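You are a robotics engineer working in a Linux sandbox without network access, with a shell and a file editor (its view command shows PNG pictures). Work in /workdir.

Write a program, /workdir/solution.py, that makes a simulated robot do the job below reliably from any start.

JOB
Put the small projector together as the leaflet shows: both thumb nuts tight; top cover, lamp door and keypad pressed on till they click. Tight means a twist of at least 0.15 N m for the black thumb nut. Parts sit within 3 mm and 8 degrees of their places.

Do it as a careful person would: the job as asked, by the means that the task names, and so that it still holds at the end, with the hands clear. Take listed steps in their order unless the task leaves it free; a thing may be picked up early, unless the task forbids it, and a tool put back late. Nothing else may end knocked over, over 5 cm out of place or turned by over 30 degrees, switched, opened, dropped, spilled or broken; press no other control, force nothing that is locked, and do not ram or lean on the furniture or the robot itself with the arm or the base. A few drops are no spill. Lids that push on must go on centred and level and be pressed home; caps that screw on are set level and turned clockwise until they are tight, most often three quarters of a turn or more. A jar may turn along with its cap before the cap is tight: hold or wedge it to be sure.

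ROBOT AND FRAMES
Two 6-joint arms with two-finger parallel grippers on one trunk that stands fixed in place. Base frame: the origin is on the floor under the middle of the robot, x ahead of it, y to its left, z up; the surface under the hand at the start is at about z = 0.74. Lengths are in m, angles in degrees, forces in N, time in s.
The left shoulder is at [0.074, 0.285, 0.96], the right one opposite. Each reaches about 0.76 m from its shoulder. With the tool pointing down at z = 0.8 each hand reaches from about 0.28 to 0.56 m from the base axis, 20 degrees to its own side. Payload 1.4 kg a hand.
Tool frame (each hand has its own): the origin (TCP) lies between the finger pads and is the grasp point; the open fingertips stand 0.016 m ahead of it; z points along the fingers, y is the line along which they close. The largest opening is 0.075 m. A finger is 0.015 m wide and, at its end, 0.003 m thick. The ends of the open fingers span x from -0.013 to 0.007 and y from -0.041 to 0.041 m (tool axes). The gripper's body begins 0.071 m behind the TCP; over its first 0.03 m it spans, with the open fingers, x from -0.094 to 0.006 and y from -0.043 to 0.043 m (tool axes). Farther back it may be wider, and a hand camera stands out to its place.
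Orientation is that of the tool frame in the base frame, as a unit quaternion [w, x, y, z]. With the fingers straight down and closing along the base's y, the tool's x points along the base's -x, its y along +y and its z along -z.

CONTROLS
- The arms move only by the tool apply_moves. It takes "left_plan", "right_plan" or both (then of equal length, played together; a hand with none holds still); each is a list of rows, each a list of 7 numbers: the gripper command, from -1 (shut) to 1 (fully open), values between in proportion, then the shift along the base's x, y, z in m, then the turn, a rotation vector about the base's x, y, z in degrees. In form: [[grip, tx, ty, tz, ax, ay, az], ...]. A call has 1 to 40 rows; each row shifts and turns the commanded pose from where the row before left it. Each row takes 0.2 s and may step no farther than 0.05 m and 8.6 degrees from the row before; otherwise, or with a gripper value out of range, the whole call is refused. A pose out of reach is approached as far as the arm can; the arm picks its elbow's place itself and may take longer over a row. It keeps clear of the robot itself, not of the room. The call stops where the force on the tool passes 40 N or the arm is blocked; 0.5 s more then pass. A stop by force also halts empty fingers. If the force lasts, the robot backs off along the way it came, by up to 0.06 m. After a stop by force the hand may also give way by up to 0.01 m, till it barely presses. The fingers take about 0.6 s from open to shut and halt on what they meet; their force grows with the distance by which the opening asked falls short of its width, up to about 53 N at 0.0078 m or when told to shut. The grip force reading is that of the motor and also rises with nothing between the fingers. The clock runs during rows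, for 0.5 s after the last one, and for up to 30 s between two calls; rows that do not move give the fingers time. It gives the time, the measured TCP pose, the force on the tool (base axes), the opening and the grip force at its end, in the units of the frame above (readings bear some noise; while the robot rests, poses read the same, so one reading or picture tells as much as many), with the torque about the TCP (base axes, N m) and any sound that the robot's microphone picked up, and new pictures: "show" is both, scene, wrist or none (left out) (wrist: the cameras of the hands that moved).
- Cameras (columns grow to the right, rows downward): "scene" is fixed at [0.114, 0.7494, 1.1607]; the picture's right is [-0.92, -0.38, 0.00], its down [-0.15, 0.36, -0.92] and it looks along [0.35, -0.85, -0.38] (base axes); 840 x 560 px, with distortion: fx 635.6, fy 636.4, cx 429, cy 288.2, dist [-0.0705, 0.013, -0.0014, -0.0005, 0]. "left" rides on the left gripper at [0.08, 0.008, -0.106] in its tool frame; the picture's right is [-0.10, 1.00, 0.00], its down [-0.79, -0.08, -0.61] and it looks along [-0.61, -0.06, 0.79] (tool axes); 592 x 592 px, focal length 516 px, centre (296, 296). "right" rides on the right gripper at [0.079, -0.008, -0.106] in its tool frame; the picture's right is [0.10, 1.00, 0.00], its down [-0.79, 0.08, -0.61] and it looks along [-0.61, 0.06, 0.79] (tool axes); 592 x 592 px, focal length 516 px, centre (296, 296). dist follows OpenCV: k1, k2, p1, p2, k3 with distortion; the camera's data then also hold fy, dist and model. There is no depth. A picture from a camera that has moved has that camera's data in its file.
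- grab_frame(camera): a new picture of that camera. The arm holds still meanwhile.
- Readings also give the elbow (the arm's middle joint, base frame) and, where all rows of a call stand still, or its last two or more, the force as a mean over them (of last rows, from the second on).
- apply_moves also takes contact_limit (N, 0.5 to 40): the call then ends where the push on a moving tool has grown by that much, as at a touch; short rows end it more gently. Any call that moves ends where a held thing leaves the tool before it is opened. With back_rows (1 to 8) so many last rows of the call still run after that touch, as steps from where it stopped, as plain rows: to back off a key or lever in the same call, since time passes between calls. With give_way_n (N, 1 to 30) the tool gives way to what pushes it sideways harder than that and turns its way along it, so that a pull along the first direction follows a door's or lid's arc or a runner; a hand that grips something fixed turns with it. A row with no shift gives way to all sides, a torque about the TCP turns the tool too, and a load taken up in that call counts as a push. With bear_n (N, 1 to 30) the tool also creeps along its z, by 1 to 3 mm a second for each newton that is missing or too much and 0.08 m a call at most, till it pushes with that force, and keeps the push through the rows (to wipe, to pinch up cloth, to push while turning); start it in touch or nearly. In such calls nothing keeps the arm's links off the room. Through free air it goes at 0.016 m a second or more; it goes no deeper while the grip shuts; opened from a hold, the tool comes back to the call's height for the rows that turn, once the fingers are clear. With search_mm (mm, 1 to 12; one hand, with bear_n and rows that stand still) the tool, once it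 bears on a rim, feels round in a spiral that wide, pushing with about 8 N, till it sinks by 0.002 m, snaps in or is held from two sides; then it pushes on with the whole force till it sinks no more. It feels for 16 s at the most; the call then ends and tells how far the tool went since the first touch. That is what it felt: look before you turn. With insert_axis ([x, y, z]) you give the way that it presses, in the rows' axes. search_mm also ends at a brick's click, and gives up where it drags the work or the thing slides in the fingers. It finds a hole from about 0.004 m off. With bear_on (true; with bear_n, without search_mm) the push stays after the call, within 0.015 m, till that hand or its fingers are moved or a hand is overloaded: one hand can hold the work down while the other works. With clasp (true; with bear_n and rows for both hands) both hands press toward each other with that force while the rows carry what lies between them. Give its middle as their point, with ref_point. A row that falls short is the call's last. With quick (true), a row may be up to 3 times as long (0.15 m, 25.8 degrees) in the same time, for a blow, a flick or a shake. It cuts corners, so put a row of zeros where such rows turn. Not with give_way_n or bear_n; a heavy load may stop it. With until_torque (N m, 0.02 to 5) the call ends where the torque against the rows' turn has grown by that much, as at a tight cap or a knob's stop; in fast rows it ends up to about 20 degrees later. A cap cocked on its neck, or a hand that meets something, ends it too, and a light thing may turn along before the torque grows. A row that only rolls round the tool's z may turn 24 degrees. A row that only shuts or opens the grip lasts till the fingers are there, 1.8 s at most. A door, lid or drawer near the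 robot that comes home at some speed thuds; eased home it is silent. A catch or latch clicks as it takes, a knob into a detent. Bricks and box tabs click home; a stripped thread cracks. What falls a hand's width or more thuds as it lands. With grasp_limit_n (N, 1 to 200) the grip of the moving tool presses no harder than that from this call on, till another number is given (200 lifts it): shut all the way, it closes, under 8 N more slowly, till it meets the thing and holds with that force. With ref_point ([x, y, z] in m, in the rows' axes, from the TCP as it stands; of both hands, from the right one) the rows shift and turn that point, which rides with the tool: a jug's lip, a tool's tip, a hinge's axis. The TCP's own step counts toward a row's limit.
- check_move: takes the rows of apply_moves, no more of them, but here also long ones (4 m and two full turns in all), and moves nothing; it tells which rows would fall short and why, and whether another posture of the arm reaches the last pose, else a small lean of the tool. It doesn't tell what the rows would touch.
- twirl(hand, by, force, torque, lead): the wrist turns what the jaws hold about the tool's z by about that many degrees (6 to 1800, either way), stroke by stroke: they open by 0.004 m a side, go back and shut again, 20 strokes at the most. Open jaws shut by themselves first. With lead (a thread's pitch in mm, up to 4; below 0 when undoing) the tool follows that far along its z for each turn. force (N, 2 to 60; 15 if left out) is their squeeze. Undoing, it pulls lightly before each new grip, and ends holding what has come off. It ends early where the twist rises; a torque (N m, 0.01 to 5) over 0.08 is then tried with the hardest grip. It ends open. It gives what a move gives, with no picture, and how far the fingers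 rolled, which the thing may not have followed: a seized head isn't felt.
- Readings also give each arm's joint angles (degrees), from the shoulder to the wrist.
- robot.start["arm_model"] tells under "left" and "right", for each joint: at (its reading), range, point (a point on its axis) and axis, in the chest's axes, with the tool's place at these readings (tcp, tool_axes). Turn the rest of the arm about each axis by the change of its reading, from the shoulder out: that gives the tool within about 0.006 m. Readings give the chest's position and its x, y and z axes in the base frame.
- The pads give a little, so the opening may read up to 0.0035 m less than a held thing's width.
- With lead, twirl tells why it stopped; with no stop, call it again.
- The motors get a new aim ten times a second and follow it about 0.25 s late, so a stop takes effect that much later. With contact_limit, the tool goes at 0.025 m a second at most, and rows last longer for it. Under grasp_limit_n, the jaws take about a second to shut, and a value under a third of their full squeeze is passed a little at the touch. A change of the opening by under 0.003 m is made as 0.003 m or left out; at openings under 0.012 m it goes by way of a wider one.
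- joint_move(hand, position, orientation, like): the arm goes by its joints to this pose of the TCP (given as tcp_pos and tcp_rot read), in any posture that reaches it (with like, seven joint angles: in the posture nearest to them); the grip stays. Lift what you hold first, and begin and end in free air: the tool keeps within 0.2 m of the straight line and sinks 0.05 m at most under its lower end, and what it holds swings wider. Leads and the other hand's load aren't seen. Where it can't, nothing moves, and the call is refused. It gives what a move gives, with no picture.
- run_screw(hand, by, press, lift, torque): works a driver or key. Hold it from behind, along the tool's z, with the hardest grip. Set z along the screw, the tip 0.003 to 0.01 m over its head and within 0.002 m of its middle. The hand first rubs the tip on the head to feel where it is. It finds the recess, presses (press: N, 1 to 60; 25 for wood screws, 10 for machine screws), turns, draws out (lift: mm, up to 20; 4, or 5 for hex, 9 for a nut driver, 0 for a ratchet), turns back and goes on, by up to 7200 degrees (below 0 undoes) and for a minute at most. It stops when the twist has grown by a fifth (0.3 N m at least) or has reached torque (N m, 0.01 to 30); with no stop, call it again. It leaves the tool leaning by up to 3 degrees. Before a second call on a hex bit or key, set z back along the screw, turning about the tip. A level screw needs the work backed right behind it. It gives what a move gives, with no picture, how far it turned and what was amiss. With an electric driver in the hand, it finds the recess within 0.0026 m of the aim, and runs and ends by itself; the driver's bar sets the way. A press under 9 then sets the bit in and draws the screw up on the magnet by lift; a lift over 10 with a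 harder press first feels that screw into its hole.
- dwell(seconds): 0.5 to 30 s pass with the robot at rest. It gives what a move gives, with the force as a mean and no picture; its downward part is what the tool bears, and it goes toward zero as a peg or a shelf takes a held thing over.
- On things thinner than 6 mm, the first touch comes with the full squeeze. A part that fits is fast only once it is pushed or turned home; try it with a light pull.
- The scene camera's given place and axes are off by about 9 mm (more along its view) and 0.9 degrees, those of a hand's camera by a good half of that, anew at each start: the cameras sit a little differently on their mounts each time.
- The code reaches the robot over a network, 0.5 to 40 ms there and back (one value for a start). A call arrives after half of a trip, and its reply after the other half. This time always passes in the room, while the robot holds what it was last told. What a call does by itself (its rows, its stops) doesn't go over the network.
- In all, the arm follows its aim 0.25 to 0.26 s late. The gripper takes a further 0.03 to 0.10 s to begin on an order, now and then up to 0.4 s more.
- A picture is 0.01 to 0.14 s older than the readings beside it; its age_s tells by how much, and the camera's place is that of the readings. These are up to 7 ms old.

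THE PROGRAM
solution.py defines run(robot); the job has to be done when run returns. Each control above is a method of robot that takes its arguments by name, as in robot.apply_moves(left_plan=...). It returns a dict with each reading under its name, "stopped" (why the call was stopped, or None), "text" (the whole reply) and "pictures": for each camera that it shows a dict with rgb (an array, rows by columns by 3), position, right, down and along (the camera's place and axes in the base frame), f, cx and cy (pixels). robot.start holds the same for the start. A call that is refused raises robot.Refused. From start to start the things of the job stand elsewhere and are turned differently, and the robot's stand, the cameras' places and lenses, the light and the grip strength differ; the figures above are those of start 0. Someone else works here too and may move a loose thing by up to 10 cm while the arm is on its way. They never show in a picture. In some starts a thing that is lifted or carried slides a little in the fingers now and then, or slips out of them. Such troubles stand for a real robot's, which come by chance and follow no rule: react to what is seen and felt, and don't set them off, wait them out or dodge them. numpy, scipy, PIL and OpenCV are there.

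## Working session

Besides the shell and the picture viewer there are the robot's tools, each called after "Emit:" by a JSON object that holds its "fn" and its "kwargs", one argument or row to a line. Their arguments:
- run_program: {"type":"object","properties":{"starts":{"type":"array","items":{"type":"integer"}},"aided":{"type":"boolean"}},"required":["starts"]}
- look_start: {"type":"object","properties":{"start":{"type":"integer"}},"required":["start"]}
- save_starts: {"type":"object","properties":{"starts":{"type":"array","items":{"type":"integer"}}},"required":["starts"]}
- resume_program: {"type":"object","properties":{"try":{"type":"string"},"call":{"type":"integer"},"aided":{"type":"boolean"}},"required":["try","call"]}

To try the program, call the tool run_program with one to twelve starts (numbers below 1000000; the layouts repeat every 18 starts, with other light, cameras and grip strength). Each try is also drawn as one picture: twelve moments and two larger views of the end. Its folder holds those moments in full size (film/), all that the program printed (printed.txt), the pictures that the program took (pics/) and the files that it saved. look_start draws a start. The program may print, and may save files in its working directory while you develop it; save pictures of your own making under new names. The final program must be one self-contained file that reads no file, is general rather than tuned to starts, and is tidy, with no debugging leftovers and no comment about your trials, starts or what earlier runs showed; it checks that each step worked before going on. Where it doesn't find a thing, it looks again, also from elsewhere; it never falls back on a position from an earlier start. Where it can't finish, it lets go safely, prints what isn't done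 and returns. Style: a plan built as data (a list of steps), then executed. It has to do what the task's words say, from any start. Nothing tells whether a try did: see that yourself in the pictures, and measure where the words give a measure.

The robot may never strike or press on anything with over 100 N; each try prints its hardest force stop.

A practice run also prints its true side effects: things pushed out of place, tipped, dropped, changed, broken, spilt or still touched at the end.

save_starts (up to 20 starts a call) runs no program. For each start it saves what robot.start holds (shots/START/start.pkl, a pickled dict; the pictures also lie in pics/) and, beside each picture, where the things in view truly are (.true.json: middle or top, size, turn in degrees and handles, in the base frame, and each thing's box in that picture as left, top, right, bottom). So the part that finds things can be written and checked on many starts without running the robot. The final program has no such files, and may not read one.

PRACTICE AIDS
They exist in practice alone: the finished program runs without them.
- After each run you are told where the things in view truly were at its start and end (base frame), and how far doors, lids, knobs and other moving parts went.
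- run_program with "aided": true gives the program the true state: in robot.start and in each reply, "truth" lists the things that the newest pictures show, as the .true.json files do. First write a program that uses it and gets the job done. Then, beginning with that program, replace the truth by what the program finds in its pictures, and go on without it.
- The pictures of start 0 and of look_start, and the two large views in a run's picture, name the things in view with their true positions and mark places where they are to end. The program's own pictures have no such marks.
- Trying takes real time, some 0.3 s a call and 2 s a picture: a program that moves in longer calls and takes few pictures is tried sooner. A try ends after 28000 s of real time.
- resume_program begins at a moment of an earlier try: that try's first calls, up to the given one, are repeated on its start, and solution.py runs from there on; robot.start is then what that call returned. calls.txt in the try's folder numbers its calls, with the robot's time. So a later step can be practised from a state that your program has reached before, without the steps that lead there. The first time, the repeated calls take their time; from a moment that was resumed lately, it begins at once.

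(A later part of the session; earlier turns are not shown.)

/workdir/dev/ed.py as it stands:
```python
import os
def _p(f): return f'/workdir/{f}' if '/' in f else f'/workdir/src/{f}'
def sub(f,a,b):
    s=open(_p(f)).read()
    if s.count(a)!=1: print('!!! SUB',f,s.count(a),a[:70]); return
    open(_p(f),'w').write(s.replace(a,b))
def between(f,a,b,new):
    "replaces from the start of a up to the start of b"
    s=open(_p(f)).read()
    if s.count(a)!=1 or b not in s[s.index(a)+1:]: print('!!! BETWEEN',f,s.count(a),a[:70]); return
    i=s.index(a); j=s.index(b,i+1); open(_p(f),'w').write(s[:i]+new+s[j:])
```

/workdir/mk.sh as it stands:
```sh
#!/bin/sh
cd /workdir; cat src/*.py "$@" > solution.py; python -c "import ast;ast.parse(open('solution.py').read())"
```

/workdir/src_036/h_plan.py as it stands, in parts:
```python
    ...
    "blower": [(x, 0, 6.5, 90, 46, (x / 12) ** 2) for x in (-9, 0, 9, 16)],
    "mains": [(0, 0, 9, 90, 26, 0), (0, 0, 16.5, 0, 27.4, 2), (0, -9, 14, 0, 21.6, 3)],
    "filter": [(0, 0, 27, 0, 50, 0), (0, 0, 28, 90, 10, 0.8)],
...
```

View /workdir/v/s.jpg

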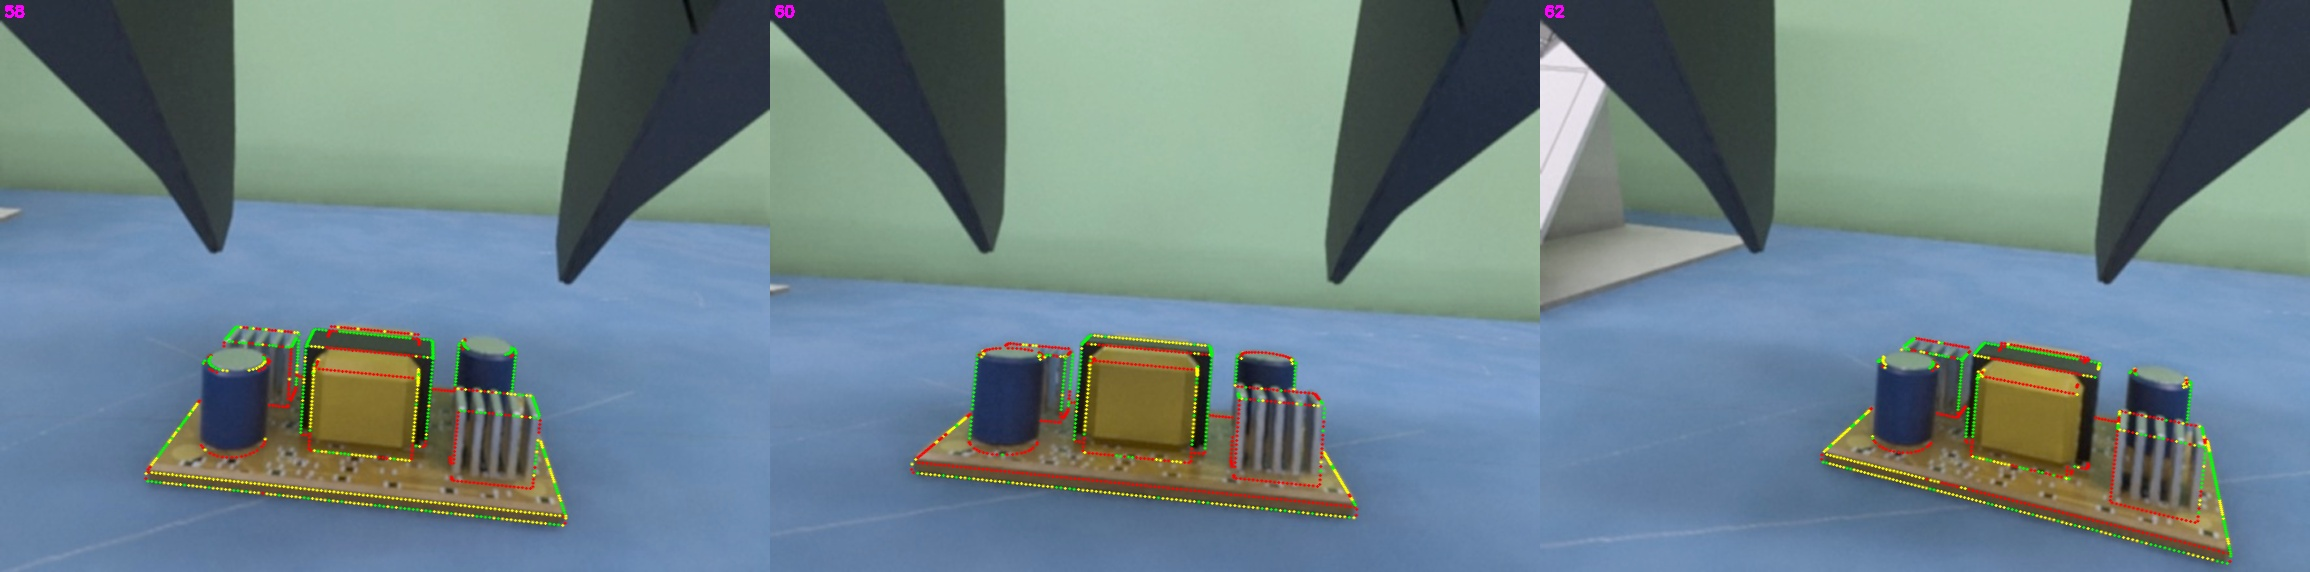

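```bash
cd /workdir && python - <<'E'
exec(open('dev/ed.py').read())
sub('src/h_plan.py','(0, 0, 16.5, 0, 27.4, 2)','(0, 0, 16.5, 0, 27.4, 5)')
E
(timeout 560 python dev/dry.py 1 7 14 2>&1 | cut -c1-330) 
```

```text
== 1 case [0.69 0.09] -107 -> [ 0.5  -0.44] 90 1.0s
   clearing 0.4s ['*blower r-0(4.4)']
   case r44(7.5) | optics r38(7.9) r18 | fan r56(8.8) r-0 | lamp r38(5.5) r-0 | mains r38(5.1) r-10 | speaker r38(5.0) r-0 | spacer 1 l-0(3.9) r-10 | video l50(7.7) r-20 | nut 1 r25(3.5) r-0 | nut 2 r32(3.7) r-0 | cover l62(9.0) r-10 | keypad l10(3.9) r-10 | door l10(4.6) r-10 7.4s
== 7 case [0.62 0.02] 172 -> [ 0.46 -0.54] 75 1.3s
   clearing 0.1s []
   optics r50(8.5) r10 | mains r48(8.1) r-0 | nut 1 l-0(3.1) r-0 | nut 2 l-0(3.0) r-0 | cover l25(5.4) r-10 | keypad l-0(3.0) r-0 | door l-0(3.6) r-10 7.7s
== 14 case [0.67 0.04] 173 -> [ 0.5 -0.5] 90 0.9s
   clearing 0.2s ['*ballast r10(4.0)']
   fan r32(6.7) r-20 | lamp r64k(24.3) r18 | blower r50(8.5) r18 | mains r56(9.4) r-10 | spacer 2 l-10(3.7) r-10 | video l18(3.5) r-0 | nut 1 l-0(5.4) r-0 | nut 2 l-0(3.1) r-0 | cover l44(7.7) r10 | keypad l18(3.3) r-0 | door l18(4.8) r-10 7.9s
```

```bash
cd /workdir && cat dev/ed.py; cat src/e_map.py
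```

```text
import os
def _p(f): return f'/workdir/{f}' if '/' in f else f'/workdir/src/{f}'
def sub(f,a,b):
    s=open(_p(f)).read()
    if s.count(a)!=1: print('!!! SUB',f,s.count(a),a[:70]); return
    open(_p(f),'w').write(s.replace(a,b))
def between(f,a,b,new):
    "replaces from the start of a up to the start of b"
    s=open(_p(f)).read()
    if s.count(a)!=1 or b not in s[s.index(a)+1:]: print('!!! BETWEEN',f,s.count(a),a[:70]); return
    i=s.index(a); j=s.index(b,i+1); open(_p(f),'w').write(s[:i]+new+s[j:])


# ------------------------------- where things are, and how the arms are misread

TWO_FACED = ("fan", "cover", "case")
LARGE = ("case", "cover", "holder")
HALF_TURN = flat(0, 0, 0, 180)
NUDGED = np.array([5, 5, 0, 0, 0, 6])
SLID = np.array([5, 0.5, 5, 2, 9, 2])


def lever(T, point):
    """Turns a twist about a pose's origin into the same twist about another point."""
    x, y, z = np.radians(point - T[:3, 3]) * 1000
    M = np.eye(6)
    M[:3, 3:] = [[0, z, -y], [-z, 0, x], [y, -x, 0]]
    return M


def axes_of(T):
    return np.kron(np.eye(2), T[:3, :3])


def scene_of(things):
    return [(thing.shape, thing.T) for thing in things]


class Thing:
    """One thing of the job. It stands on the bench, or rides with a hand or another thing."""

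    def __init__(self, name, kind, slot):
        self.name, self.kind, self.slot, self.shape = name, KINDS[kind], slot, KINDS[kind].shape
        self.sort, self.parent, self.local, self.last, self.fitted = kind, None, None, None, False
        self.merit, self.facing, self.grounded, self.fast = 0.0, 0.0, True, False
        self.looks, self.hops, self.searches, self.sightings = self.shape, 0, 0, 0

    @property
    def T(self):
        if self.local is None:
            raise Lost(self)
        return self.local if self.parent is None else self.parent.T @ self.local

    @property
    def known(self):
        return self.local is not None and (not isinstance(self.parent, Thing) or self.parent.known)

    @property
    def certain(self):
        """Whether it is known, and also which way round it stands."""
        return self.known and (self.sort not in TWO_FACED or self.facing > 0.25)

    @property
    def middle(self):
        return carry(self.T, self.kind.middle)

    def forget(self):
        if self.known:
            self.last, self.searches, self.sightings = self.middle, 0, 0
        self.parent, self.local, self.fitted, self.fast, self.merit, self.facing = None, None, False, False, 0.0, 0.0

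    def rides_with(self, other):
        return self.parent is other or isinstance(self.parent, Thing) and self.parent.rides_with(other)

    def slopes(self, size):
        """How the pose follows the map's numbers."""
        H = np.zeros((6, size))
        if self.parent is not None:
            H = lever(self.parent.T, self.T[:3, 3]) @ self.parent.slopes(size)
        H[:, self.slot] = np.eye(6) if self.parent is None else axes_of(self.parent.T)
        return H

    def correct(self, by):
        self.local = twisted(self.local, by)


class Calibration:
    """Takes an arm's readings to the true poses of its camera and its fingers.

    The numbers are: six joint offsets, the wrist's sag, the shoulder's shift and tilt, the twist of
    the camera's mount, and a further twist that holds only near the present pose."""

    SPREADS = np.r_[2, 2, 2, 3.5, 2, 2, 1.0, 6, 6, 6, 0.4, 0.4, 5, 5, 5, 0.4, 0.4, 0.4, 0.9, 0.9, 0.9, 0.15, 0.15, 0.15]

    def __init__(self, side, mount, slot):
        self.side, self.mount, self.slot = side, mount, slot
        self.numbers = np.zeros(len(self.SPREADS))
        self.fingers = inv(mount)
        self.read = self.viewed = self.cached = None

    def camera(self, read, numbers=None):
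        x = self.numbers if numbers is None else numbers
        q = joints_of(self.side, read)
        true = q + x[:6]
        true[3] += x[6] * np.hypot(read[0, 2], read[1, 2])
        root = pose(shoulder(self.side))
        base = twisted(root, np.r_[x[7:12], 0]) @ inv(root)
        mount = self.mount @ twisted(np.eye(4), x[12:18] + x[18:])
        return base @ tool_of(self.side, true) @ inv(tool_of(self.side, q)) @ read @ mount

    def reading_for(self, T):
        """The pose that the arm reads when its fingers truly are at T."""
        read = T
        for _ in range(3):
            read = read @ inv(self.camera(read) @ self.fingers) @ T
            read = pose(read[:3, 3], turn(turn_of(read)))
        return read

    @property
    def overreach(self):
        """How much farther ahead than it reads the arm is taken to stand."""
        return max(0.0, self.numbers[7] / 1000)

    def set_reading(self, read):
        self.read, self.cached = read, None
        self.T = self.camera(read) @ self.fingers

    def slopes(self, size):
        if self.cached is None:
            steps = np.eye(len(self.numbers)) * 0.01
            moved = [self.camera(self.read, self.numbers + step) @ self.fingers for step in steps]
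            self.cached = np.array([twist(T, self.T) for T in moved]).T / 0.01
        H = np.zeros((6, size))
        H[:, self.slot] = self.cached
        return H

    def correct(self, by):
        self.numbers = self.numbers + by
        self.T = self.camera(self.read) @ self.fingers


class Map:
    """A Kalman filter over the poses of all things and the calibrations of both arms."""

    def __init__(self, mounts):
        count = len(Calibration.SPREADS)
        self.eyes = {hand: Calibration(SIDES[hand], mount, slice(k * count, (k + 1) * count))
                     for k, (hand, mount) in enumerate(mounts.items())}
        names = [(name, name) for name in KINDS if name not in ("spacer", "nut")]
        names += [(f"{kind} {k}", kind) for kind in ("spacer", "nut") for k in (1, 2)]
        self.things = {name: Thing(name, kind, slice(2 * count + 6 * k, 2 * count + 6 * k + 6))
                       for k, (name, kind) in enumerate(names)}
        self.P = np.diag(np.r_[Calibration.SPREADS, Calibration.SPREADS, np.ones(6 * len(names) + 6)] ** 2)

    def __getitem__(self, name):
        return self.things[name]

    def known(self, *without):
        return [t for t in self.things.values() if t.known and t not in without]

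    def loose(self):
        """The things that stand on the bench by themselves, or have yet to be found there."""
        return [t for t in self.things.values() if t.parent is None and t.sort != "leaflet"]

    def put(self, thing, T, spreads, parent=None):
        """Sets a thing's pose anew, with spreads along and about its parent's axes."""
        thing.parent, thing.local = parent, T if parent is None else inv(parent.T) @ T
        self.P[thing.slot], self.P[:, thing.slot] = 0, 0
        self.loosen(thing, np.maximum(spreads, 0.1))

    def trial(self, model, T, spreads):
        """A thing that is only supposed, and looks like the model, to be tried against a picture."""
        thing = Thing(model.name, model.sort, slice(len(self.P) - 6, len(self.P)))
        thing.shape = thing.looks = model.looks
        self.put(thing, T, spreads)
        return thing

    def whole(self, thing):
        """The solids of a thing and of all that rides on it."""
        riders = [t for t in self.things.values() if t.parent is thing]
        return thing.shape.solids + [solid.moved(t.local) for t in riders for solid in self.whole(t)]

    def put_turned(self, thing, T):
        """Gives a thing another of the poses in which it looks the same."""
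        thing.local = thing.local @ inv(thing.T) @ T

    def loosen(self, thing, spreads):
        self.P[thing.slot, thing.slot] += np.diag(np.asarray(spreads, float) ** 2)

    def attend(self, view):
        """Makes a view the present one of its camera; what held only near the last one fades."""
        eye = view.eye
        eye.set_reading(view.read)
        if eye.viewed is not None:
            distance, angle = gap_between(eye.viewed, view.read)
            kept = 0.9 * np.exp(-distance / 0.1 - angle / 40)
            part = np.arange(eye.slot.stop - 6, eye.slot.stop)
            self.P[part] *= kept
            self.P[:, part] *= kept
            self.P[part, part] += (1 - kept ** 2) * Calibration.SPREADS[-6:] ** 2
            eye.correct(np.r_[np.zeros(len(eye.numbers) - 6), (kept - 1) * eye.numbers[-6:]])
        stretch = length(posture_of(eye.side, eye.T)[1:3]) - 0.503
        self.flex(eye, 400 * eye.overreach * np.clip(stretch / 0.015, 0, 1))
        eye.viewed = view.read
        self.aim(view)

    def aim(self, view):
        view.camera = view.eye.T @ inv(view.eye.fingers)
        view.fingers = [(view.mask, view.eye.T)]

    def in_sight(self, view):
        """The things that may show in a view."""
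        shown = []
        for thing in self.known():
            x, y, z = carry(inv(view.camera), thing.middle)
            if max(abs(x), abs(y)) < 0.6 * z + 0.6 * length(thing.kind.size):
                shown.append(thing)
        return shown

    def others(self, view, thing):
        return scene_of(other for other in self.in_sight(view) if other is not thing)

    def doubt(self, view, thing):
        """Slopes and covariance of a thing's pose as the view's camera would see it."""
        size = len(self.P)
        H = thing.slopes(size) - lever(view.eye.T, thing.T[:3, 3]) @ view.eye.slopes(size)
        return H, H @ self.P @ H.T + np.eye(6) * 0.03 ** 2

    def reach(self, view, thing, S):
        """How many pixels from where it is expected a thing with this covariance may show."""
        distance = max(0.1, length(thing.middle - view.camera[:3, 3]))
        spread = np.sqrt(np.diag(S)[:3].max()) / 1000 + np.radians(np.sqrt(np.diag(S)[3:].max())) * length(thing.kind.size) / 3
        return int(np.clip(3 * spread / distance * view.f, 7, 70))

    def is_sharp(self, view, thing):
        """Whether it is known to within a few pixels where a thing shows."""
        return self.reach(view, thing, self.doubt(view, thing)[1]) < 24

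    def match(self, view, thing, start=None, slack=None, others=None):
        """Fits a thing to the picture, as far from where it is expected as the doubt allows."""
        H, S = self.doubt(view, thing)
        if slack is not None:
            S = S + (H[:, thing.slot] * np.square(slack)) @ H[:, thing.slot].T
        reach = self.reach(view, thing, S) if start is None else 14
        others = self.others(view, thing) if others is None else others
        fit = fit_pose(view, thing.shape, thing.T if start is None else start, np.linalg.inv(S), others, reach, thing.T)
        if reach > 20:
            fit = fit_pose(view, thing.shape, fit.T, np.linalg.inv(S), others, 10, thing.T)
        change = twist(fit.T, thing.T)
        fit.surprise, fit.doubt = float(change @ np.linalg.solve(S, change)), S
        return fit

    def learn(self, view, thing, fit):
        """Takes a fit into the map."""
        H, S = self.doubt(view, thing)
        pull = (fit.information + np.linalg.inv(fit.doubt)) @ twist(fit.T, thing.T)
        gain = self.P @ H.T @ np.linalg.inv(np.eye(6) + fit.information @ S)
        change = gain @ pull
        self.P -= gain @ fit.information @ H @ self.P
        self.P = (self.P + self.P.T) / 2
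        self.correct(change)
        self.aim(view)
        thing.sightings += 1
        if thing.sort in TWO_FACED and thing.parent is None and thing.facing < 1.5:
            others = scene_of(t for t in self.in_sight(view) if t is not thing and not t.rides_with(thing))
            thing.facing += preference(view, thing.looks, thing.T, thing.T @ HALF_TURN, others)
            if thing.facing < 0:
                self.put_turned(thing, thing.T @ HALF_TURN)
                thing.facing *= -1

    def measure(self, H, off, noise):
        """Learns that what the slopes H tell of, and what now is off by so much, is zero but for some noise."""
        gain = self.P @ H.T @ np.linalg.inv(H @ self.P @ H.T + np.diag(np.square(noise)))
        self.P -= gain @ H @ self.P
        self.correct(-gain @ off)

    def resting(self, kind, T):
        """The pose near T in which a thing rests flat on the bench, or on the holder."""
        rest, holder = at_rest(kind, T), self["holder"]
        on_holder = holder.known and np.all(np.abs(carry(inv(holder.T), rest[:3, 3]))[:2] < holder.shape.high[:2])
        return raised(rest, FLOOR / 1000 * (on_holder and kind not in LARGE))

    def ground(self, thing):
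        """Learns that a thing rests flat on the bench or on the holder, unless it stands across the holder's edge."""
        holder, corners, level = self["holder"], carry(thing.T, thing.shape.corners), BENCH
        if thing is not holder:
            feet = carry(inv(holder.T), corners[corners[:, 2] < corners[:, 2].min() + 0.0085])
            beyond = (np.abs(feet[:, :2]) - holder.shape.high[:2]).max(1)
            if beyond.min() < 0.002 and beyond.max() > -0.002:
                return
            level += FLOOR / 1000 * (beyond.max() < 0)
        axis = thing.T[:3, :3] @ stance_of(thing.sort, thing.T)[2, :3]
        lean = np.degrees(np.cross((0, 0, 1), axis))
        foot = thing.T[2, 3] + ((corners - thing.T[:3, 3]) @ axis).min() * (lean_of(thing.T) > 45)
        self.measure(thing.slopes(len(self.P))[2:5], np.r_[(foot - level) * 1000, lean[:2]], (0.25, 0.2, 0.2))

    def correct(self, change):
        for item in [*self.eyes.values(), *self.known()]:
            item.correct(change[item.slot])

    def touches(self, thing, host, S, within):
        """Learns that a thing is as high as the pose S on its host, if it was taken to be within so many mm of that."""
        H = thing.slopes(len(self.P)) - lever(host.T, thing.T[:3, 3]) @ host.slopes(len(self.P))
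        off = twist(thing.T, host.T @ S)
        if abs(off[2]) < within:
            self.measure(H[2:3], off[2:3], [0.4])

    def flex(self, eye, spread):
        """Allows for the give of an arm that bears on something or is at full stretch."""
        part = np.arange(eye.slot.stop - 6, eye.slot.stop - 3)
        self.P[part, part] += spread ** 2

    def locate(self, view, thing, slack=None, start=None):
        """Fits a thing where it should be, or within some slack of that, and notes whether the fit is good."""
        fit = self.match(view, thing, start, slack)
        due = (0.5 if slack is None else 0.6) - 0.08 * (thing.parent is not None)
        fit.good = fit.count >= 25 and fit.surprise < 35 and fit.share >= due - 0.15 and fit.worst > 0.38 * (thing.sort in LARGE)
        if fit.good and fit.share < due:
            fit.good = resemblance(view, thing.shape, fit.T, self.others(view, thing))[0] > 0.5
        return fit

    def observe(self, view, thing, wanted):
        """Learns from a thing if it is there, or has only been nudged, or has turned in the fingers; returns the fit."""
        fit, wider = self.locate(view, thing), []
        if thing.parent is view.eye and not (fit.good and fit.worst > 0.45):
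            slack, pivot = SLID, view.eye.T @ flat(0, 0, 0.008)
            starts = [None] + [pivot @ pose((0, 0, 0), ry(angle)) @ inv(pivot) @ thing.T for angle in (-12, -8, -4, 4, 8, 12)]
            wider = [self.locate(view, thing, slack, start) for start in starts]
        elif not fit.good and (wanted or self.has_gone(view, thing, fit)):
            slack = NUDGED
            wider = [self.locate(view, thing, slack)]
        best = max(wider, key=lambda other: other.good * other.share, default=fit)
        if best.good and best.share > (fit.share + 0.1) * fit.good:
            self.loosen(thing, slack)
            fit = best
        if fit.good:
            self.learn(view, thing, fit)
        return fit

    def has_gone(self, view, thing, fit):
        """Whether a picture shows bare bench where a loose thing should stand."""
        if thing.parent is not None or thing.sort == "leaflet" or fit.count < 60 or fit.share > 0.45:
            return False
        place = view.cover([(thing.shape, thing.T)]) & ~view.hidden & ~view.cover(self.others(view, thing), 3)
        return np.sum(view.bare[place] > 0.5) > 100 + place.sum() * (0.2 if thing.sort in LARGE else 0.5)
```

```bash
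cd /workdir && ./mk.sh dev/trace.py && rm -rf src_037 && cp -r src src_037
```

```text
(no output)
```

Emit:
{"fn": "run_program", "kwargs": {
  "starts": [300,301,303,305,307,313,302,304,309,312]
}}

```text
start 300: the program ran to its end; ended at 1433 s after 961 calls; force stops 0; side effects: none; picture: runs/037_start300/film.png
truly, at the start (base frame, m): projector bottom case middle [0.522, -0.073, 0.764], turned 0.0 degrees; optical unit middle [0.48, -0.29, 0.761], turned -63.0 degrees; colour wheel cassette middle [0.359, -0.352, 0.771], turned -2.0 degrees; lamp cartridge middle [0.35, -0.202, 0.764], turned -5.0 degrees; exhaust fan middle [0.647, -0.315, 0.765], turned -43.0 degrees; lamp blower middle [0.496, -0.456, 0.748], turned -163.0 degrees; ballast card middle [0.484, -0.369, 0.758], turned -14.0 degrees; mains board middle [0.641, -0.222, 0.752], turned -109.0 degrees; small loudspeaker middle [0.377, -0.536, 0.755], turned 7.0 degrees; pleated filter middle [0.362, -0.268, 0.769], turned -2.0 degrees; video board middle [0.43, 0.088, 0.748], turned -58.0 degrees; board spacer middle [0.561, -0.183, 0.752], turned 31.0 degrees; board spacer middle [0.354, -0.079, 0.752], turned 124.0 degrees; black thumb nut middle [0.336, 0.036, 0.749], turned 159.0 degrees; black thumb nut middle [0.321, 0.115, 0.749], turned 10.0 degrees; projector top cover middle [0.593, 0.174, 0.761], turned 83.0 degrees
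truly, at the end (base frame, m): projector bottom case middle [0.433, -0.082, 0.764], turned 120.0 degrees; projector top cover middle [0.433, -0.082, 0.786], turned 120.0 degrees; lamp door middle [0.485, -0.105, 0.81], turned 120.0 degrees; slotted module holder middle [0.358, -0.352, 0.748], turned -92.0 degrees
The projector is put together.
 0:T12v 1:hhh 4:h 6:x 8:h 22:hxx | step 99 real 1643 cpu 101

start 301: the program ran to its end; ended at 1586 s after 1054 calls; force stops 0; side effects: none; picture: runs/037_start301/film.png
truly, at the start (base frame, m): projector bottom case middle [0.589, -0.061, 0.764], turned 92.0 degrees; optical unit middle [0.537, -0.242, 0.761], turned -51.0 degrees; colour wheel cassette middle [0.401, -0.291, 0.771], turned 3.0 degrees; lamp cartridge middle [0.693, -0.372, 0.764], turned -6.0 degrees; exhaust fan middle [0.496, -0.365, 0.765], turned 144.0 degrees; lamp blower middle [0.413, -0.487, 0.748], turned 56.0 degrees; ballast card middle [0.581, -0.422, 0.758], turned -102.0 degrees; mains board middle [0.706, -0.242, 0.752], turned 81.0 degrees; small loudspeaker middle [0.452, 0.007, 0.755], turned -104.0 degrees; pleated filter middle [0.397, -0.207, 0.769], turned 3.0 degrees; video board middle [0.47, 0.134, 0.748], turned -72.0 degrees; board spacer middle [0.378, 0.232, 0.752], turned 161.0 degrees; board spacer middle [0.378, -0.041, 0.752], turned -90.0 degrees; black thumb nut middle [0.708, -0.043, 0.749], turned 71.0 degrees; black thumb nut middle [0.529, 0.348, 0.749], turned -129.0 degrees; projector top cover middle [0.631, 0.184, 0.761], turned -102.0 degrees
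truly, at the end (base frame, m): projector bottom case middle [0.456, -0.534, 0.764], turned 77.0 degrees; projector top cover middle [0.456, -0.534, 0.786], turned 77.0 degrees; lamp door middle [0.478, -0.587, 0.81], turned 77.0 degrees; keypad middle [0.429, -0.497, 0.807], turned 77.0 degrees; slotted module holder middle [0.4, -0.291, 0.748], turned -87.0 degrees
The projector is put together.
 0:14v 1:hhh 2:x 5:h 8:h 11:h 13:h 14:hx 16:h 18:h 22:h | step 99 real 1691 cpu 100

start 303: the program ran to its end; ended at 1426 s after 962 calls; force stops 0; side effects: none; picture: runs/037_start303/film.png
truly, at the start (base frame, m): projector bottom case middle [0.582, -0.067, 0.764], turned 94.0 degrees; optical unit middle [0.458, -0.251, 0.761], turned 149.0 degrees; colour wheel cassette middle [0.352, -0.301, 0.771], turned 4.0 degrees; lamp cartridge middle [0.33, -0.481, 0.764], turned 124.0 degrees; exhaust fan middle [0.477, -0.4, 0.765], turned -36.0 degrees; lamp blower middle [0.611, -0.429, 0.748], turned 93.0 degrees; ballast card middle [0.476, -0.459, 0.758], turned -147.0 degrees; mains board middle [0.701, -0.272, 0.752], turned -6.0 degrees; small loudspeaker middle [0.534, -0.266, 0.755], turned -104.0 degrees; pleated filter middle [0.346, -0.217, 0.769], turned 4.0 degrees; video board middle [0.454, 0.179, 0.748], turned 69.0 degrees; board spacer middle [0.543, 0.112, 0.752], turned 79.0 degrees; board spacer middle [0.313, -0.158, 0.752], turned 94.0 degrees; black thumb nut middle [0.445, -0.148, 0.749], turned 111.0 degrees; black thumb nut middle [0.463, -0.094, 0.749], turned -79.0 degrees; projector top cover middle [0.647, 0.34, 0.761], turned 175.0 degrees
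truly, at the end (base frame, m): projector bottom case middle [0.437, -0.561, 0.764], turned 44.0 degrees; optical unit middle [0.495, -0.571, 0.769], turned 44.0 degrees; lamp cartridge middle [0.428, -0.617, 0.772], turned -136.0 degrees; exhaust fan middle [0.395, -0.643, 0.773], turned 134.0 degrees; lamp blower middle [0.37, -0.586, 0.756], turned 44.0 degrees; mains board middle [0.427, -0.521, 0.76], turned -137.0 degrees; video board middle [0.427, -0.521, 0.786], turned 43.0 degrees; board spacer middle [0.39, -0.556, 0.766], turned 20.0 degrees; black thumb nut middle [0.39, -0.556, 0.789], turned -148.0 degrees; projector top cover middle [0.437, -0.561, 0.786], turned 44.0 degrees; lamp door middle [0.428, -0.617, 0.81], turned -136.0 degrees; keypad middle [0.435, -0.515, 0.807], turned -136.0 degrees; slotted module holder middle [0.35, -0.301, 0.748], turned -85.0 degrees
The projector is put together.
 0:16v 1:hh 6:h 8:h 12:h 13:h 14:x 18:h | step 99 real 1551 cpu 99

start 305: the program ran to its end; ended at 1549 s after 1026 calls; force stops 0; side effects: none; picture: runs/037_start305/film.png
truly, at the start (base frame, m): projector bottom case middle [0.517, -0.063, 0.764], turned -89.0 degrees; optical unit middle [0.558, -0.247, 0.761], turned -67.0 degrees; colour wheel cassette middle [0.431, -0.31, 0.771], turned 2.0 degrees; lamp cartridge middle [0.716, -0.281, 0.764], turned -1.0 degrees; exhaust fan middle [0.42, -0.465, 0.765], turned 46.0 degrees; lamp blower middle [0.592, -0.359, 0.748], turned 72.0 degrees; ballast card middle [0.367, -0.258, 0.758], turned -90.0 degrees; mains board middle [0.693, -0.106, 0.752], turned 143.0 degrees; small loudspeaker middle [0.528, -0.387, 0.755], turned -43.0 degrees; pleated filter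 middle [0.428, -0.226, 0.769], turned 2.0 degrees; video board middle [0.458, 0.155, 0.748], turned -94.0 degrees; board spacer middle [0.388, -0.163, 0.752], turned -153.0 degrees; board spacer middle [0.542, 0.121, 0.752], turned -133.0 degrees; black thumb nut middle [0.392, -0.067, 0.749], turned -143.0 degrees; black thumb nut middle [0.361, 0.321, 0.749], turned -9.0 degrees; projector top cover middle [0.605, 0.308, 0.761], turned 81.0 degrees
truly, at the end (base frame, m): projector bottom case middle [0.444, 0.484, 0.764], turned 91.0 degrees; projector top cover middle [0.444, 0.484, 0.786], turned 91.0 degrees; lamp door middle [0.478, 0.439, 0.81], turned 90.0 degrees; keypad middle [0.408, 0.514, 0.807], turned 91.0 degrees; slotted module holder middle [0.43, -0.31, 0.748], turned -87.0 degrees
The projector is put together.
 0:12v 1:gTFh 2:h 3:h 4:h 5:h 6:h 7:h 8:h 9:h 10:h | step 99 real 1632 cpu 111

start 307: the program ran to its end; ended at 1960 s after 1308 calls; force stops 0; side effects: none; picture: runs/037_start307/film.png
truly, at the start (base frame, m): projector bottom case middle [0.685, 0.087, 0.764], turned -107.0 degrees; optical unit middle [0.619, -0.088, 0.761], turned -85.0 degrees; colour wheel cassette middle [0.474, -0.106, 0.771], turned 3.0 degrees; lamp cartridge middle [0.64, -0.37, 0.764], turned 122.0 degrees; exhaust fan middle [0.727, -0.098, 0.765], turned 117.0 degrees; lamp blower middle [0.543, -0.357, 0.748], turned 70.0 degrees; ballast card middle [0.582, -0.251, 0.758], turned 68.0 degrees; mains board middle [0.668, -0.231, 0.752], turned -6.0 degrees; small loudspeaker middle [0.534, 0.1, 0.755], turned 141.0 degrees; pleated filter middle [0.47, -0.022, 0.769], turned 3.0 degrees; video board middle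 [0.533, 0.298, 0.748], turned -96.0 degrees; board spacer middle [0.505, 0.141, 0.752], turned 110.0 degrees; board spacer middle [0.502, -0.287, 0.752], turned -167.0 degrees; black thumb nut middle [0.467, 0.078, 0.749], turned -27.0 degrees; black thumb nut middle [0.44, 0.144, 0.749], turned -86.0 degrees; projector top cover middle [0.792, 0.363, 0.761], turned 159.0 degrees
truly, at the end (base frame, m): projector bottom case middle [0.553, -0.341, 0.764], turned 105.0 degrees; optical unit middle [0.589, -0.296, 0.769], turned 105.0 degrees; projector top cover middle [0.553, -0.341, 0.786], turned 105.0 degrees; lamp door middle [0.598, -0.377, 0.81], turned -75.0 degrees; keypad middle [0.512, -0.321, 0.807], turned 105.0 degrees
The projector is put together.
 0:12v 1:hhhhhh 3:h 4:h 8:h 10:h 12:hTgFhh 13:h 14:hgTFhxxx 16:hx 18:hx 20:h 22:h | step 99 real 1991 cpu 124

start 313: the program ran to its end; ended at 1465 s after 1007 calls; force stops 0; side effects: none; picture: runs/037_start313/film.png
truly, at the start (base frame, m): projector bottom case middle [0.617, 0.023, 0.764], turned 172.0 degrees; optical unit middle [0.705, -0.156, 0.761], turned -164.0 degrees; colour wheel cassette middle [0.413, -0.277, 0.771], turned -2.0 degrees; lamp cartridge middle [0.533, -0.128, 0.764], turned 146.0 degrees; exhaust fan middle [0.628, -0.239, 0.765], turned 178.0 degrees; lamp blower middle [0.504, -0.359, 0.748], turned -9.0 degrees; ballast card middle [0.61, -0.302, 0.758], turned -139.0 degrees; mains board middle [0.709, -0.272, 0.752], turned -102.0 degrees; small loudspeaker middle [0.437, -0.122, 0.755], turned 106.0 degrees; pleated filter middle [0.415, -0.193, 0.769], turned -2.0 degrees; video board middle [0.42, 0.09, 0.748], turned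 -89.0 degrees; board spacer middle [0.39, -0.037, 0.752], turned 69.0 degrees; board spacer middle [0.454, -0.077, 0.752], turned 59.0 degrees; black thumb nut middle [0.366, 0.359, 0.749], turned 115.0 degrees; black thumb nut middle [0.504, 0.257, 0.749], turned 105.0 degrees; projector top cover middle [0.637, 0.29, 0.761], turned -88.0 degrees
truly, at the end (base frame, m): projector bottom case middle [0.465, 0.062, 0.764], turned 89.0 degrees; projector top cover middle [0.465, 0.062, 0.786], turned 89.0 degrees; lamp door middle [0.498, 0.015, 0.81], turned 89.0 degrees
The projector is put together.
 0:12v 1:hhh 2:xx 3:hh 8:h 9:h 10:h 11:xx 14:xxxxxx | step 99 real 1619 cpu 108

start 302: the program ran to its end; ended at 1830 s after 1211 calls; force stops 0; side effects: none; picture: runs/037_start302/film.png
truly, at the start (base frame, m): projector bottom case middle [0.669, 0.039, 0.764], turned 173.0 degrees; optical unit middle [0.486, 0.009, 0.761], turned -137.0 degrees; colour wheel cassette middle [0.475, -0.255, 0.771], turned 0.0 degrees; lamp cartridge middle [0.808, -0.338, 0.764], turned 147.0 degrees; exhaust fan middle [0.596, -0.176, 0.765], turned 49.0 degrees; lamp blower middle [0.722, -0.367, 0.748], turned 175.0 degrees; ballast card middle [0.508, -0.389, 0.758], turned -62.0 degrees; mains board middle [0.755, -0.174, 0.752], turned -116.0 degrees; small loudspeaker middle [0.428, -0.083, 0.755], turned -42.0 degrees; pleated filter middle [0.475, -0.171, 0.769], turned 0.0 degrees; video board middle [0.535, 0.228, 0.748], turned -79.0 degrees; board spacer middle [0.535, -0.129, 0.752], turned -91.0 degrees; board spacer middle [0.434, 0.133, 0.752], turned -59.0 degrees; black thumb nut middle [0.505, 0.108, 0.749],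 turned -86.0 degrees; black thumb nut middle [0.529, 0.35, 0.749], turned -51.0 degrees; projector top cover middle [0.686, 0.284, 0.761], turned -101.0 degrees
truly, at the end (base frame, m): projector bottom case middle [0.493, 0.261, 0.764], turned 90.0 degrees; optical unit middle [0.54, 0.295, 0.769], turned 90.0 degrees; projector top cover middle [0.493, 0.261, 0.786], turned 90.0 degrees; lamp door middle [0.527, 0.215, 0.81], turned -91.0 degrees; keypad middle [0.459, 0.291, 0.807], turned -90.0 degrees; slotted module holder middle [0.474, -0.255, 0.748], turned -90.0 degrees
The projector is put together.
 0:9v 1:hhhh 2:h 3:gTFh 4:h 5:Rhh 6:h 7:h 8:h 9:h 10:h 11:h 14:x 16:x 18:hgF 22:xxx | step 99 real 1858 cpu 125

start 304: the program ran to its end; ended at 1781 s after 1197 calls; force stops 0; side effects: none; picture: runs/037_start304/film.png
truly, at the start (base frame, m): projector bottom case middle [0.584, -0.033, 0.764], turned -88.0 degrees; optical unit middle [0.565, -0.199, 0.761], turned 3.0 degrees; colour wheel cassette middle [0.468, -0.291, 0.771], turned 6.0 degrees; lamp cartridge middle [0.638, -0.402, 0.764], turned -92.0 degrees; exhaust fan middle [0.556, -0.296, 0.765], turned 117.0 degrees; lamp blower middle [0.572, -0.374, 0.748], turned 178.0 degrees; ballast card middle [0.507, -0.351, 0.766], turned -77.0 degrees; mains board middle [0.701, -0.275, 0.752], turned 96.0 degrees; small loudspeaker middle [0.37, -0.428, 0.755], turned -22.0 degrees; pleated filter middle [0.459, -0.208, 0.769], turned 6.0 degrees; video board middle [0.518, 0.182, 0.748], turned -103.0 degrees; board spacer middle [0.713, -0.07, 0.752], turned -151.0 degrees; board spacer middle [0.394, -0.2, 0.752], turned -56.0 degrees; black thumb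 nut middle [0.452, 0.019, 0.749], turned 33.0 degrees; black thumb nut middle [0.458, -0.129, 0.749], turned 178.0 degrees; projector top cover middle [0.704, 0.23, 0.761], turned -134.0 degrees
truly, at the end (base frame, m): projector bottom case middle [0.473, 0.375, 0.764], turned 105.0 degrees; projector top cover middle [0.473, 0.375, 0.786], turned 105.0 degrees; lamp door middle [0.518, 0.34, 0.81], turned -75.0 degrees; keypad middle [0.432, 0.395, 0.807], turned 105.0 degrees; slotted module holder middle [0.466, -0.291, 0.748], turned -84.0 degrees
The projector is put together.
 0:12v 1:hh 2:h 3:h 4:h 5:h 6:hgTF 7:h 8:hTgF 9:hx 10:h 11:h 12:h 14:hxxx 18:h | step 99 real 1752 cpu 118

start 309: the program ran to its end; ended at 1437 s after 994 calls; force stops 0; side effects: none; picture: runs/037_start309/film.png
truly, at the start (base frame, m): projector bottom case middle [0.575, -0.094, 0.764], turned -89.0 degrees; optical unit middle [0.674, -0.269, 0.761], turned 61.0 degrees; colour wheel cassette middle [0.411, -0.353, 0.771], turned 2.0 degrees; lamp cartridge middle [0.521, -0.295, 0.764], turned 138.0 degrees; exhaust fan middle [0.564, -0.382, 0.765], turned -15.0 degrees; lamp blower middle [0.609, -0.511, 0.748], turned 108.0 degrees; ballast card middle [0.388, -0.518, 0.758], turned 4.0 degrees; mains board middle [0.726, -0.388, 0.752], turned 30.0 degrees; small loudspeaker middle [0.382, -0.193, 0.755], turned -139.0 degrees; pleated filter middle [0.408, -0.269, 0.769], turned 2.0 degrees; video board middle [0.505, 0.127, 0.748], turned 105.0 degrees; board spacer middle [0.37, -0.148, 0.752], turned 113.0 degrees; board spacer middle [0.436, -0.097, 0.752], turned 178.0 degrees; black thumb nut middle [0.694, -0.154, 0.749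], turned 49.0 degrees; black thumb nut middle [0.373, -0.008, 0.749], turned -68.0 degrees; projector top cover middle [0.7, 0.224, 0.761], turned -4.0 degrees
truly, at the end (base frame, m): projector bottom case middle [0.488, -0.093, 0.764], turned 134.0 degrees; optical unit middle [0.497, -0.036, 0.769], turned 135.0 degrees; projector top cover middle [0.488, -0.093, 0.786], turned 134.0 degrees; lamp door middle [0.545, -0.103, 0.81], turned -46.0 degrees; keypad middle [0.442, -0.096, 0.807], turned -46.0 degrees; slotted module holder middle [0.41, -0.353, 0.748], turned -88.0 degrees
The projector is put together.
 0:14v 1:hhh 3:h 6:h 8:h 14:h 18:h 20:x 22:h | step 99 real 1628 cpu 101

start 312: the program ran to its end; ended at 1375 s after 937 calls; force stops 0; side effects: none; picture: runs/037_start312/film.png
truly, at the start (base frame, m): projector bottom case middle [0.411, 0.021, 0.764], turned -90.0 degrees; optical unit middle [0.613, -0.217, 0.761], turned -47.0 degrees; colour wheel cassette middle [0.361, -0.297, 0.771], turned -6.0 degrees; lamp cartridge middle [0.552, -0.07, 0.764], turned -3.0 degrees; exhaust fan middle [0.327, -0.431, 0.747], turned 153.0 degrees; lamp blower middle [0.444, -0.48, 0.748], turned -40.0 degrees; ballast card middle [0.471, -0.321, 0.758], turned 39.0 degrees; mains board middle [0.581, -0.364, 0.752], turned -46.0 degrees; small loudspeaker middle [0.508, -0.125, 0.755], turned 22.0 degrees; pleated filter middle [0.37, -0.214, 0.769], turned -6.0 degrees; video board middle [0.584, 0.053, 0.748], turned 41.0 degrees; board spacer middle [0.39, -0.163, 0.752], turned 84.0 degrees; board spacer middle [0.525, -0.182, 0.752], turned -168.0 degrees; black thumb nut middle [0.305, -0.149, 0.749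], turned 44.0 degrees; black thumb nut middle [0.332, 0.383, 0.749], turned 39.0 degrees; projector top cover middle [0.558, 0.25, 0.761], turned -90.0 degrees
truly, at the end (base frame, m): projector bottom case middle [0.412, 0.005, 0.764], turned 75.0 degrees; projector top cover middle [0.412, 0.005, 0.786], turned 75.0 degrees; lamp door middle [0.434, -0.049, 0.81], turned 75.0 degrees; keypad middle [0.386, 0.042, 0.807], turned -105.0 degrees; slotted module holder middle [0.36, -0.297, 0.748], turned -96.0 degrees
The projector is put together.
 0:16v 1:h 3:h 4:hhx 14:xx | step 99 real 1556 cpu 110
```

```bash
cd /workdir; ls runs/037_start300 runs/037_start300/film; for s in 300 313; do grep -E "STEP 2[0-3]|pushed|snap|pop" runs/037_start$s/trace.txt | cut -c1-160; done
```

```text
runs/037_start300:
calls.txt
film
film.png
log.pkl
moves.pkl
pics
printed.txt
solution.py
state1.pkl
state10.pkl
state11.pkl
state12.pkl
state13.pkl
state14.pkl
state15.pkl
state16.pkl
state17.pkl
state18.pkl
state19.pkl
state2.pkl
state20.pkl
state21.pkl
state22.pkl
state23.pkl
state3.pkl
state4.pkl
state5.pkl
state6.pkl
state7.pkl
state8.pkl
state9.pkl
trace.txt

runs/037_start300/film:
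00_0s.png
01_47s.png
02_104s.png
03_150s.png
04_218s.png
05_336s.png
06_474s.png
07_733s.png
08_858s.png
09_1004s.png
10_1236s.png
11_1433s.png
1235.1       ! apply_moves {} {'heard': 'snap'}
1237.4     pushed True [-3.8  0.8  0.  -0.2  0.5 -0.1]
1239.7 STEP 20 put in the keypad call 834
1289.4 STEP 21 press the keypad home call 867
1303.5       ! apply_moves {} {'heard': 'snap'}
1307.3     pushed True [ 1.5  2.9  1.3  0.   0.4 -0.1]
1309.2 STEP 22 put on the lamp door call 880
1407.3 STEP 23 press the lamp door home call 946
1422.3       ! apply_moves {} {'heard': 'snap'}
1424.8     pushed True [0.2 0.1 0.1 0.5 0.2 0.4]
1328.0       ! apply_moves {} {'heard': 'snap'}
1330.6     pushed True [-1.3  2.1  0.3 -0.   0.1  0.1]
1332.4 STEP 20 put in the keypad call 912
1378.7 STEP 21 press the keypad home call 946
1388.4       ! apply_moves {} {'heard': 'snap'}
1390.8     pushed True [-2.1  1.9 -1.3  0.2  0.8  0.4]
1392.7 STEP 22 put on the lamp door call 959
1442.1 STEP 23 press the lamp door home call 992
1454.3       ! apply_moves {} {'heard': 'snap'}
1457.9     pushed True [-1.1 -0.1  0.5  0.1  0.2 -0.4]
```

View /workdir/runs/037_start313/film.png

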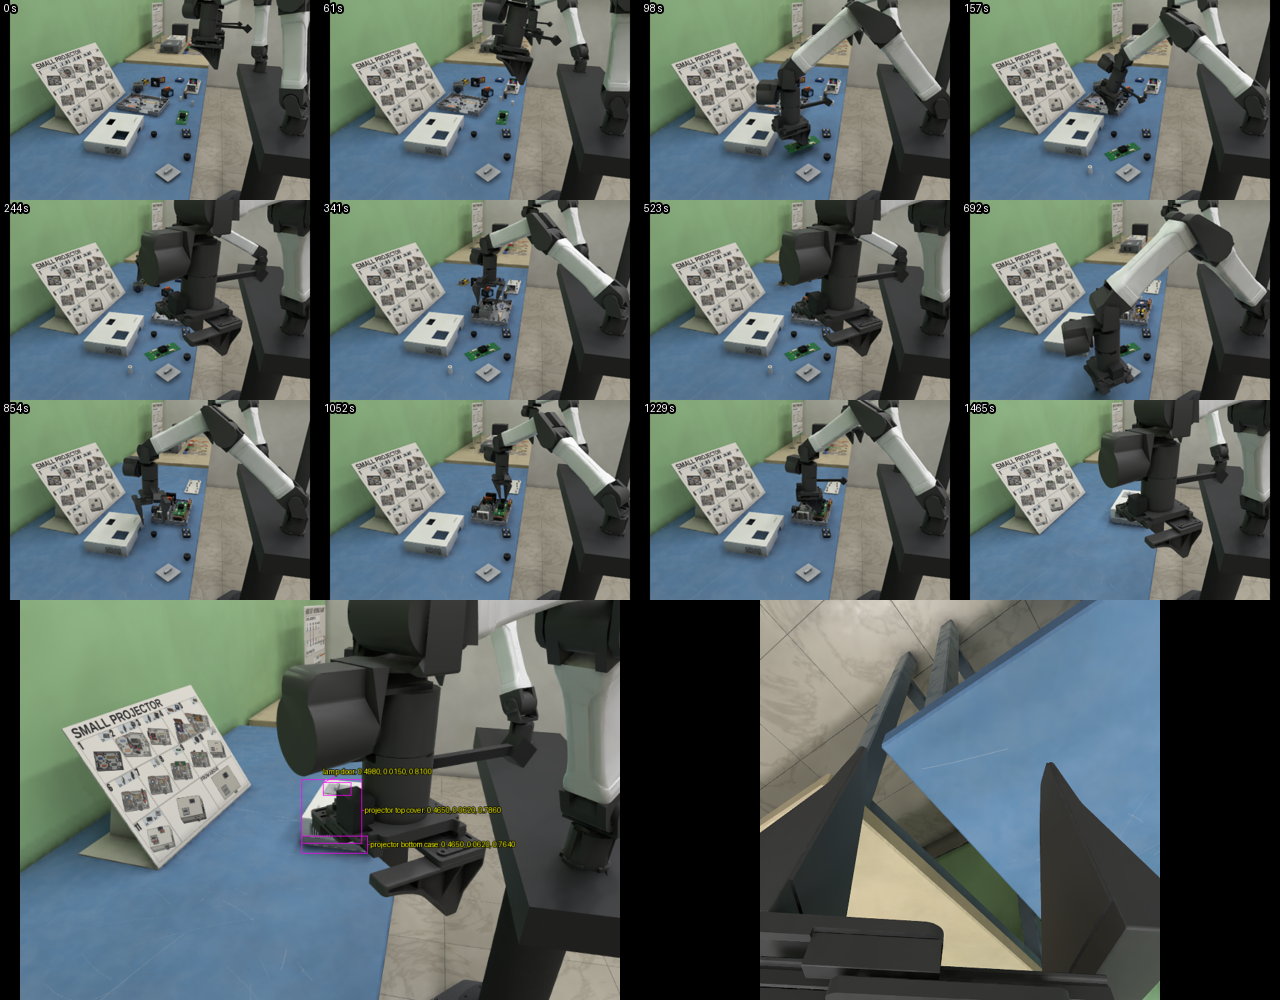

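```bash
cd /workdir && cat > dev/ends.py <<'E'
# montage of the last hand-camera picture of each try of a run
import sys,glob,cv2,numpy as np
ims=[]
for d in sorted(glob.glob(f'/workdir/runs/{int(sys.argv[1]):03d}_start*')):
    fs=sorted((f for f in glob.glob(d+'/pics/*') if f.endswith(('.png','.jpg')) and 'scene' not in f),key=lambda f:int(f.split('/')[-1].split('_')[0]))
    im=cv2.resize(cv2.imread(fs[-1]),(400,400),interpolation=cv2.INTER_AREA); cv2.putText(im,d.split('start')[1],(5,22),0,.8,(255,0,255),2); ims.append(im)
while len(ims)%4: ims.append(ims[0]*0)
cv2.imwrite('/workdir/v/s.jpg',np.vstack([np.hstack(ims[i:i+4]) for i in range(0,len(ims),4)]))
E
ls runs/037_start300/pics | tail -3; ls runs/037_start300/pics | wc -l; python dev/ends.py 37; grep -E "TROUBLE|FORGET|RUMM|BLOCK|NOT SEATED" runs/037_*/trace.txt | cut -c10-150
```

```text
992_right.png
994_right.json
994_right.png
344
start300/trace.txt:  34.9   TROUBLE row 11 (row 11: joint 4 at its end (1 is at the shoulder); short by 0.004 m and 1.0 degrees)
start302/trace.txt: 290.9   FORGET optics
start302/trace.txt: 290.9   TROUBLE the optical unit is not where it was
start302/trace.txt:1620.2   FORGET case
start304/trace.txt: 519.4   FORGET blower
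start304/trace.txt: 519.4   TROUBLE the blower is not where it was
start304/trace.txt: 691.4   TROUBLE the mains board is not where it was
start304/trace.txt: 691.4   FORGET mains
start305/trace.txt: 106.3   FORGET door
start305/trace.txt: 106.3   TROUBLE the lamp door is not where it was
start307/trace.txt: 852.6   TROUBLE stopped in row 34 (right hand): the held thing left the tool; the commanded pose is now the measured one
start307/trace.txt: 852.6   FORGET spacer 2
start307/trace.txt:1099.0   FORGET nut 1
start307/trace.txt:1099.0   TROUBLE the thumb nut is not where it was
```

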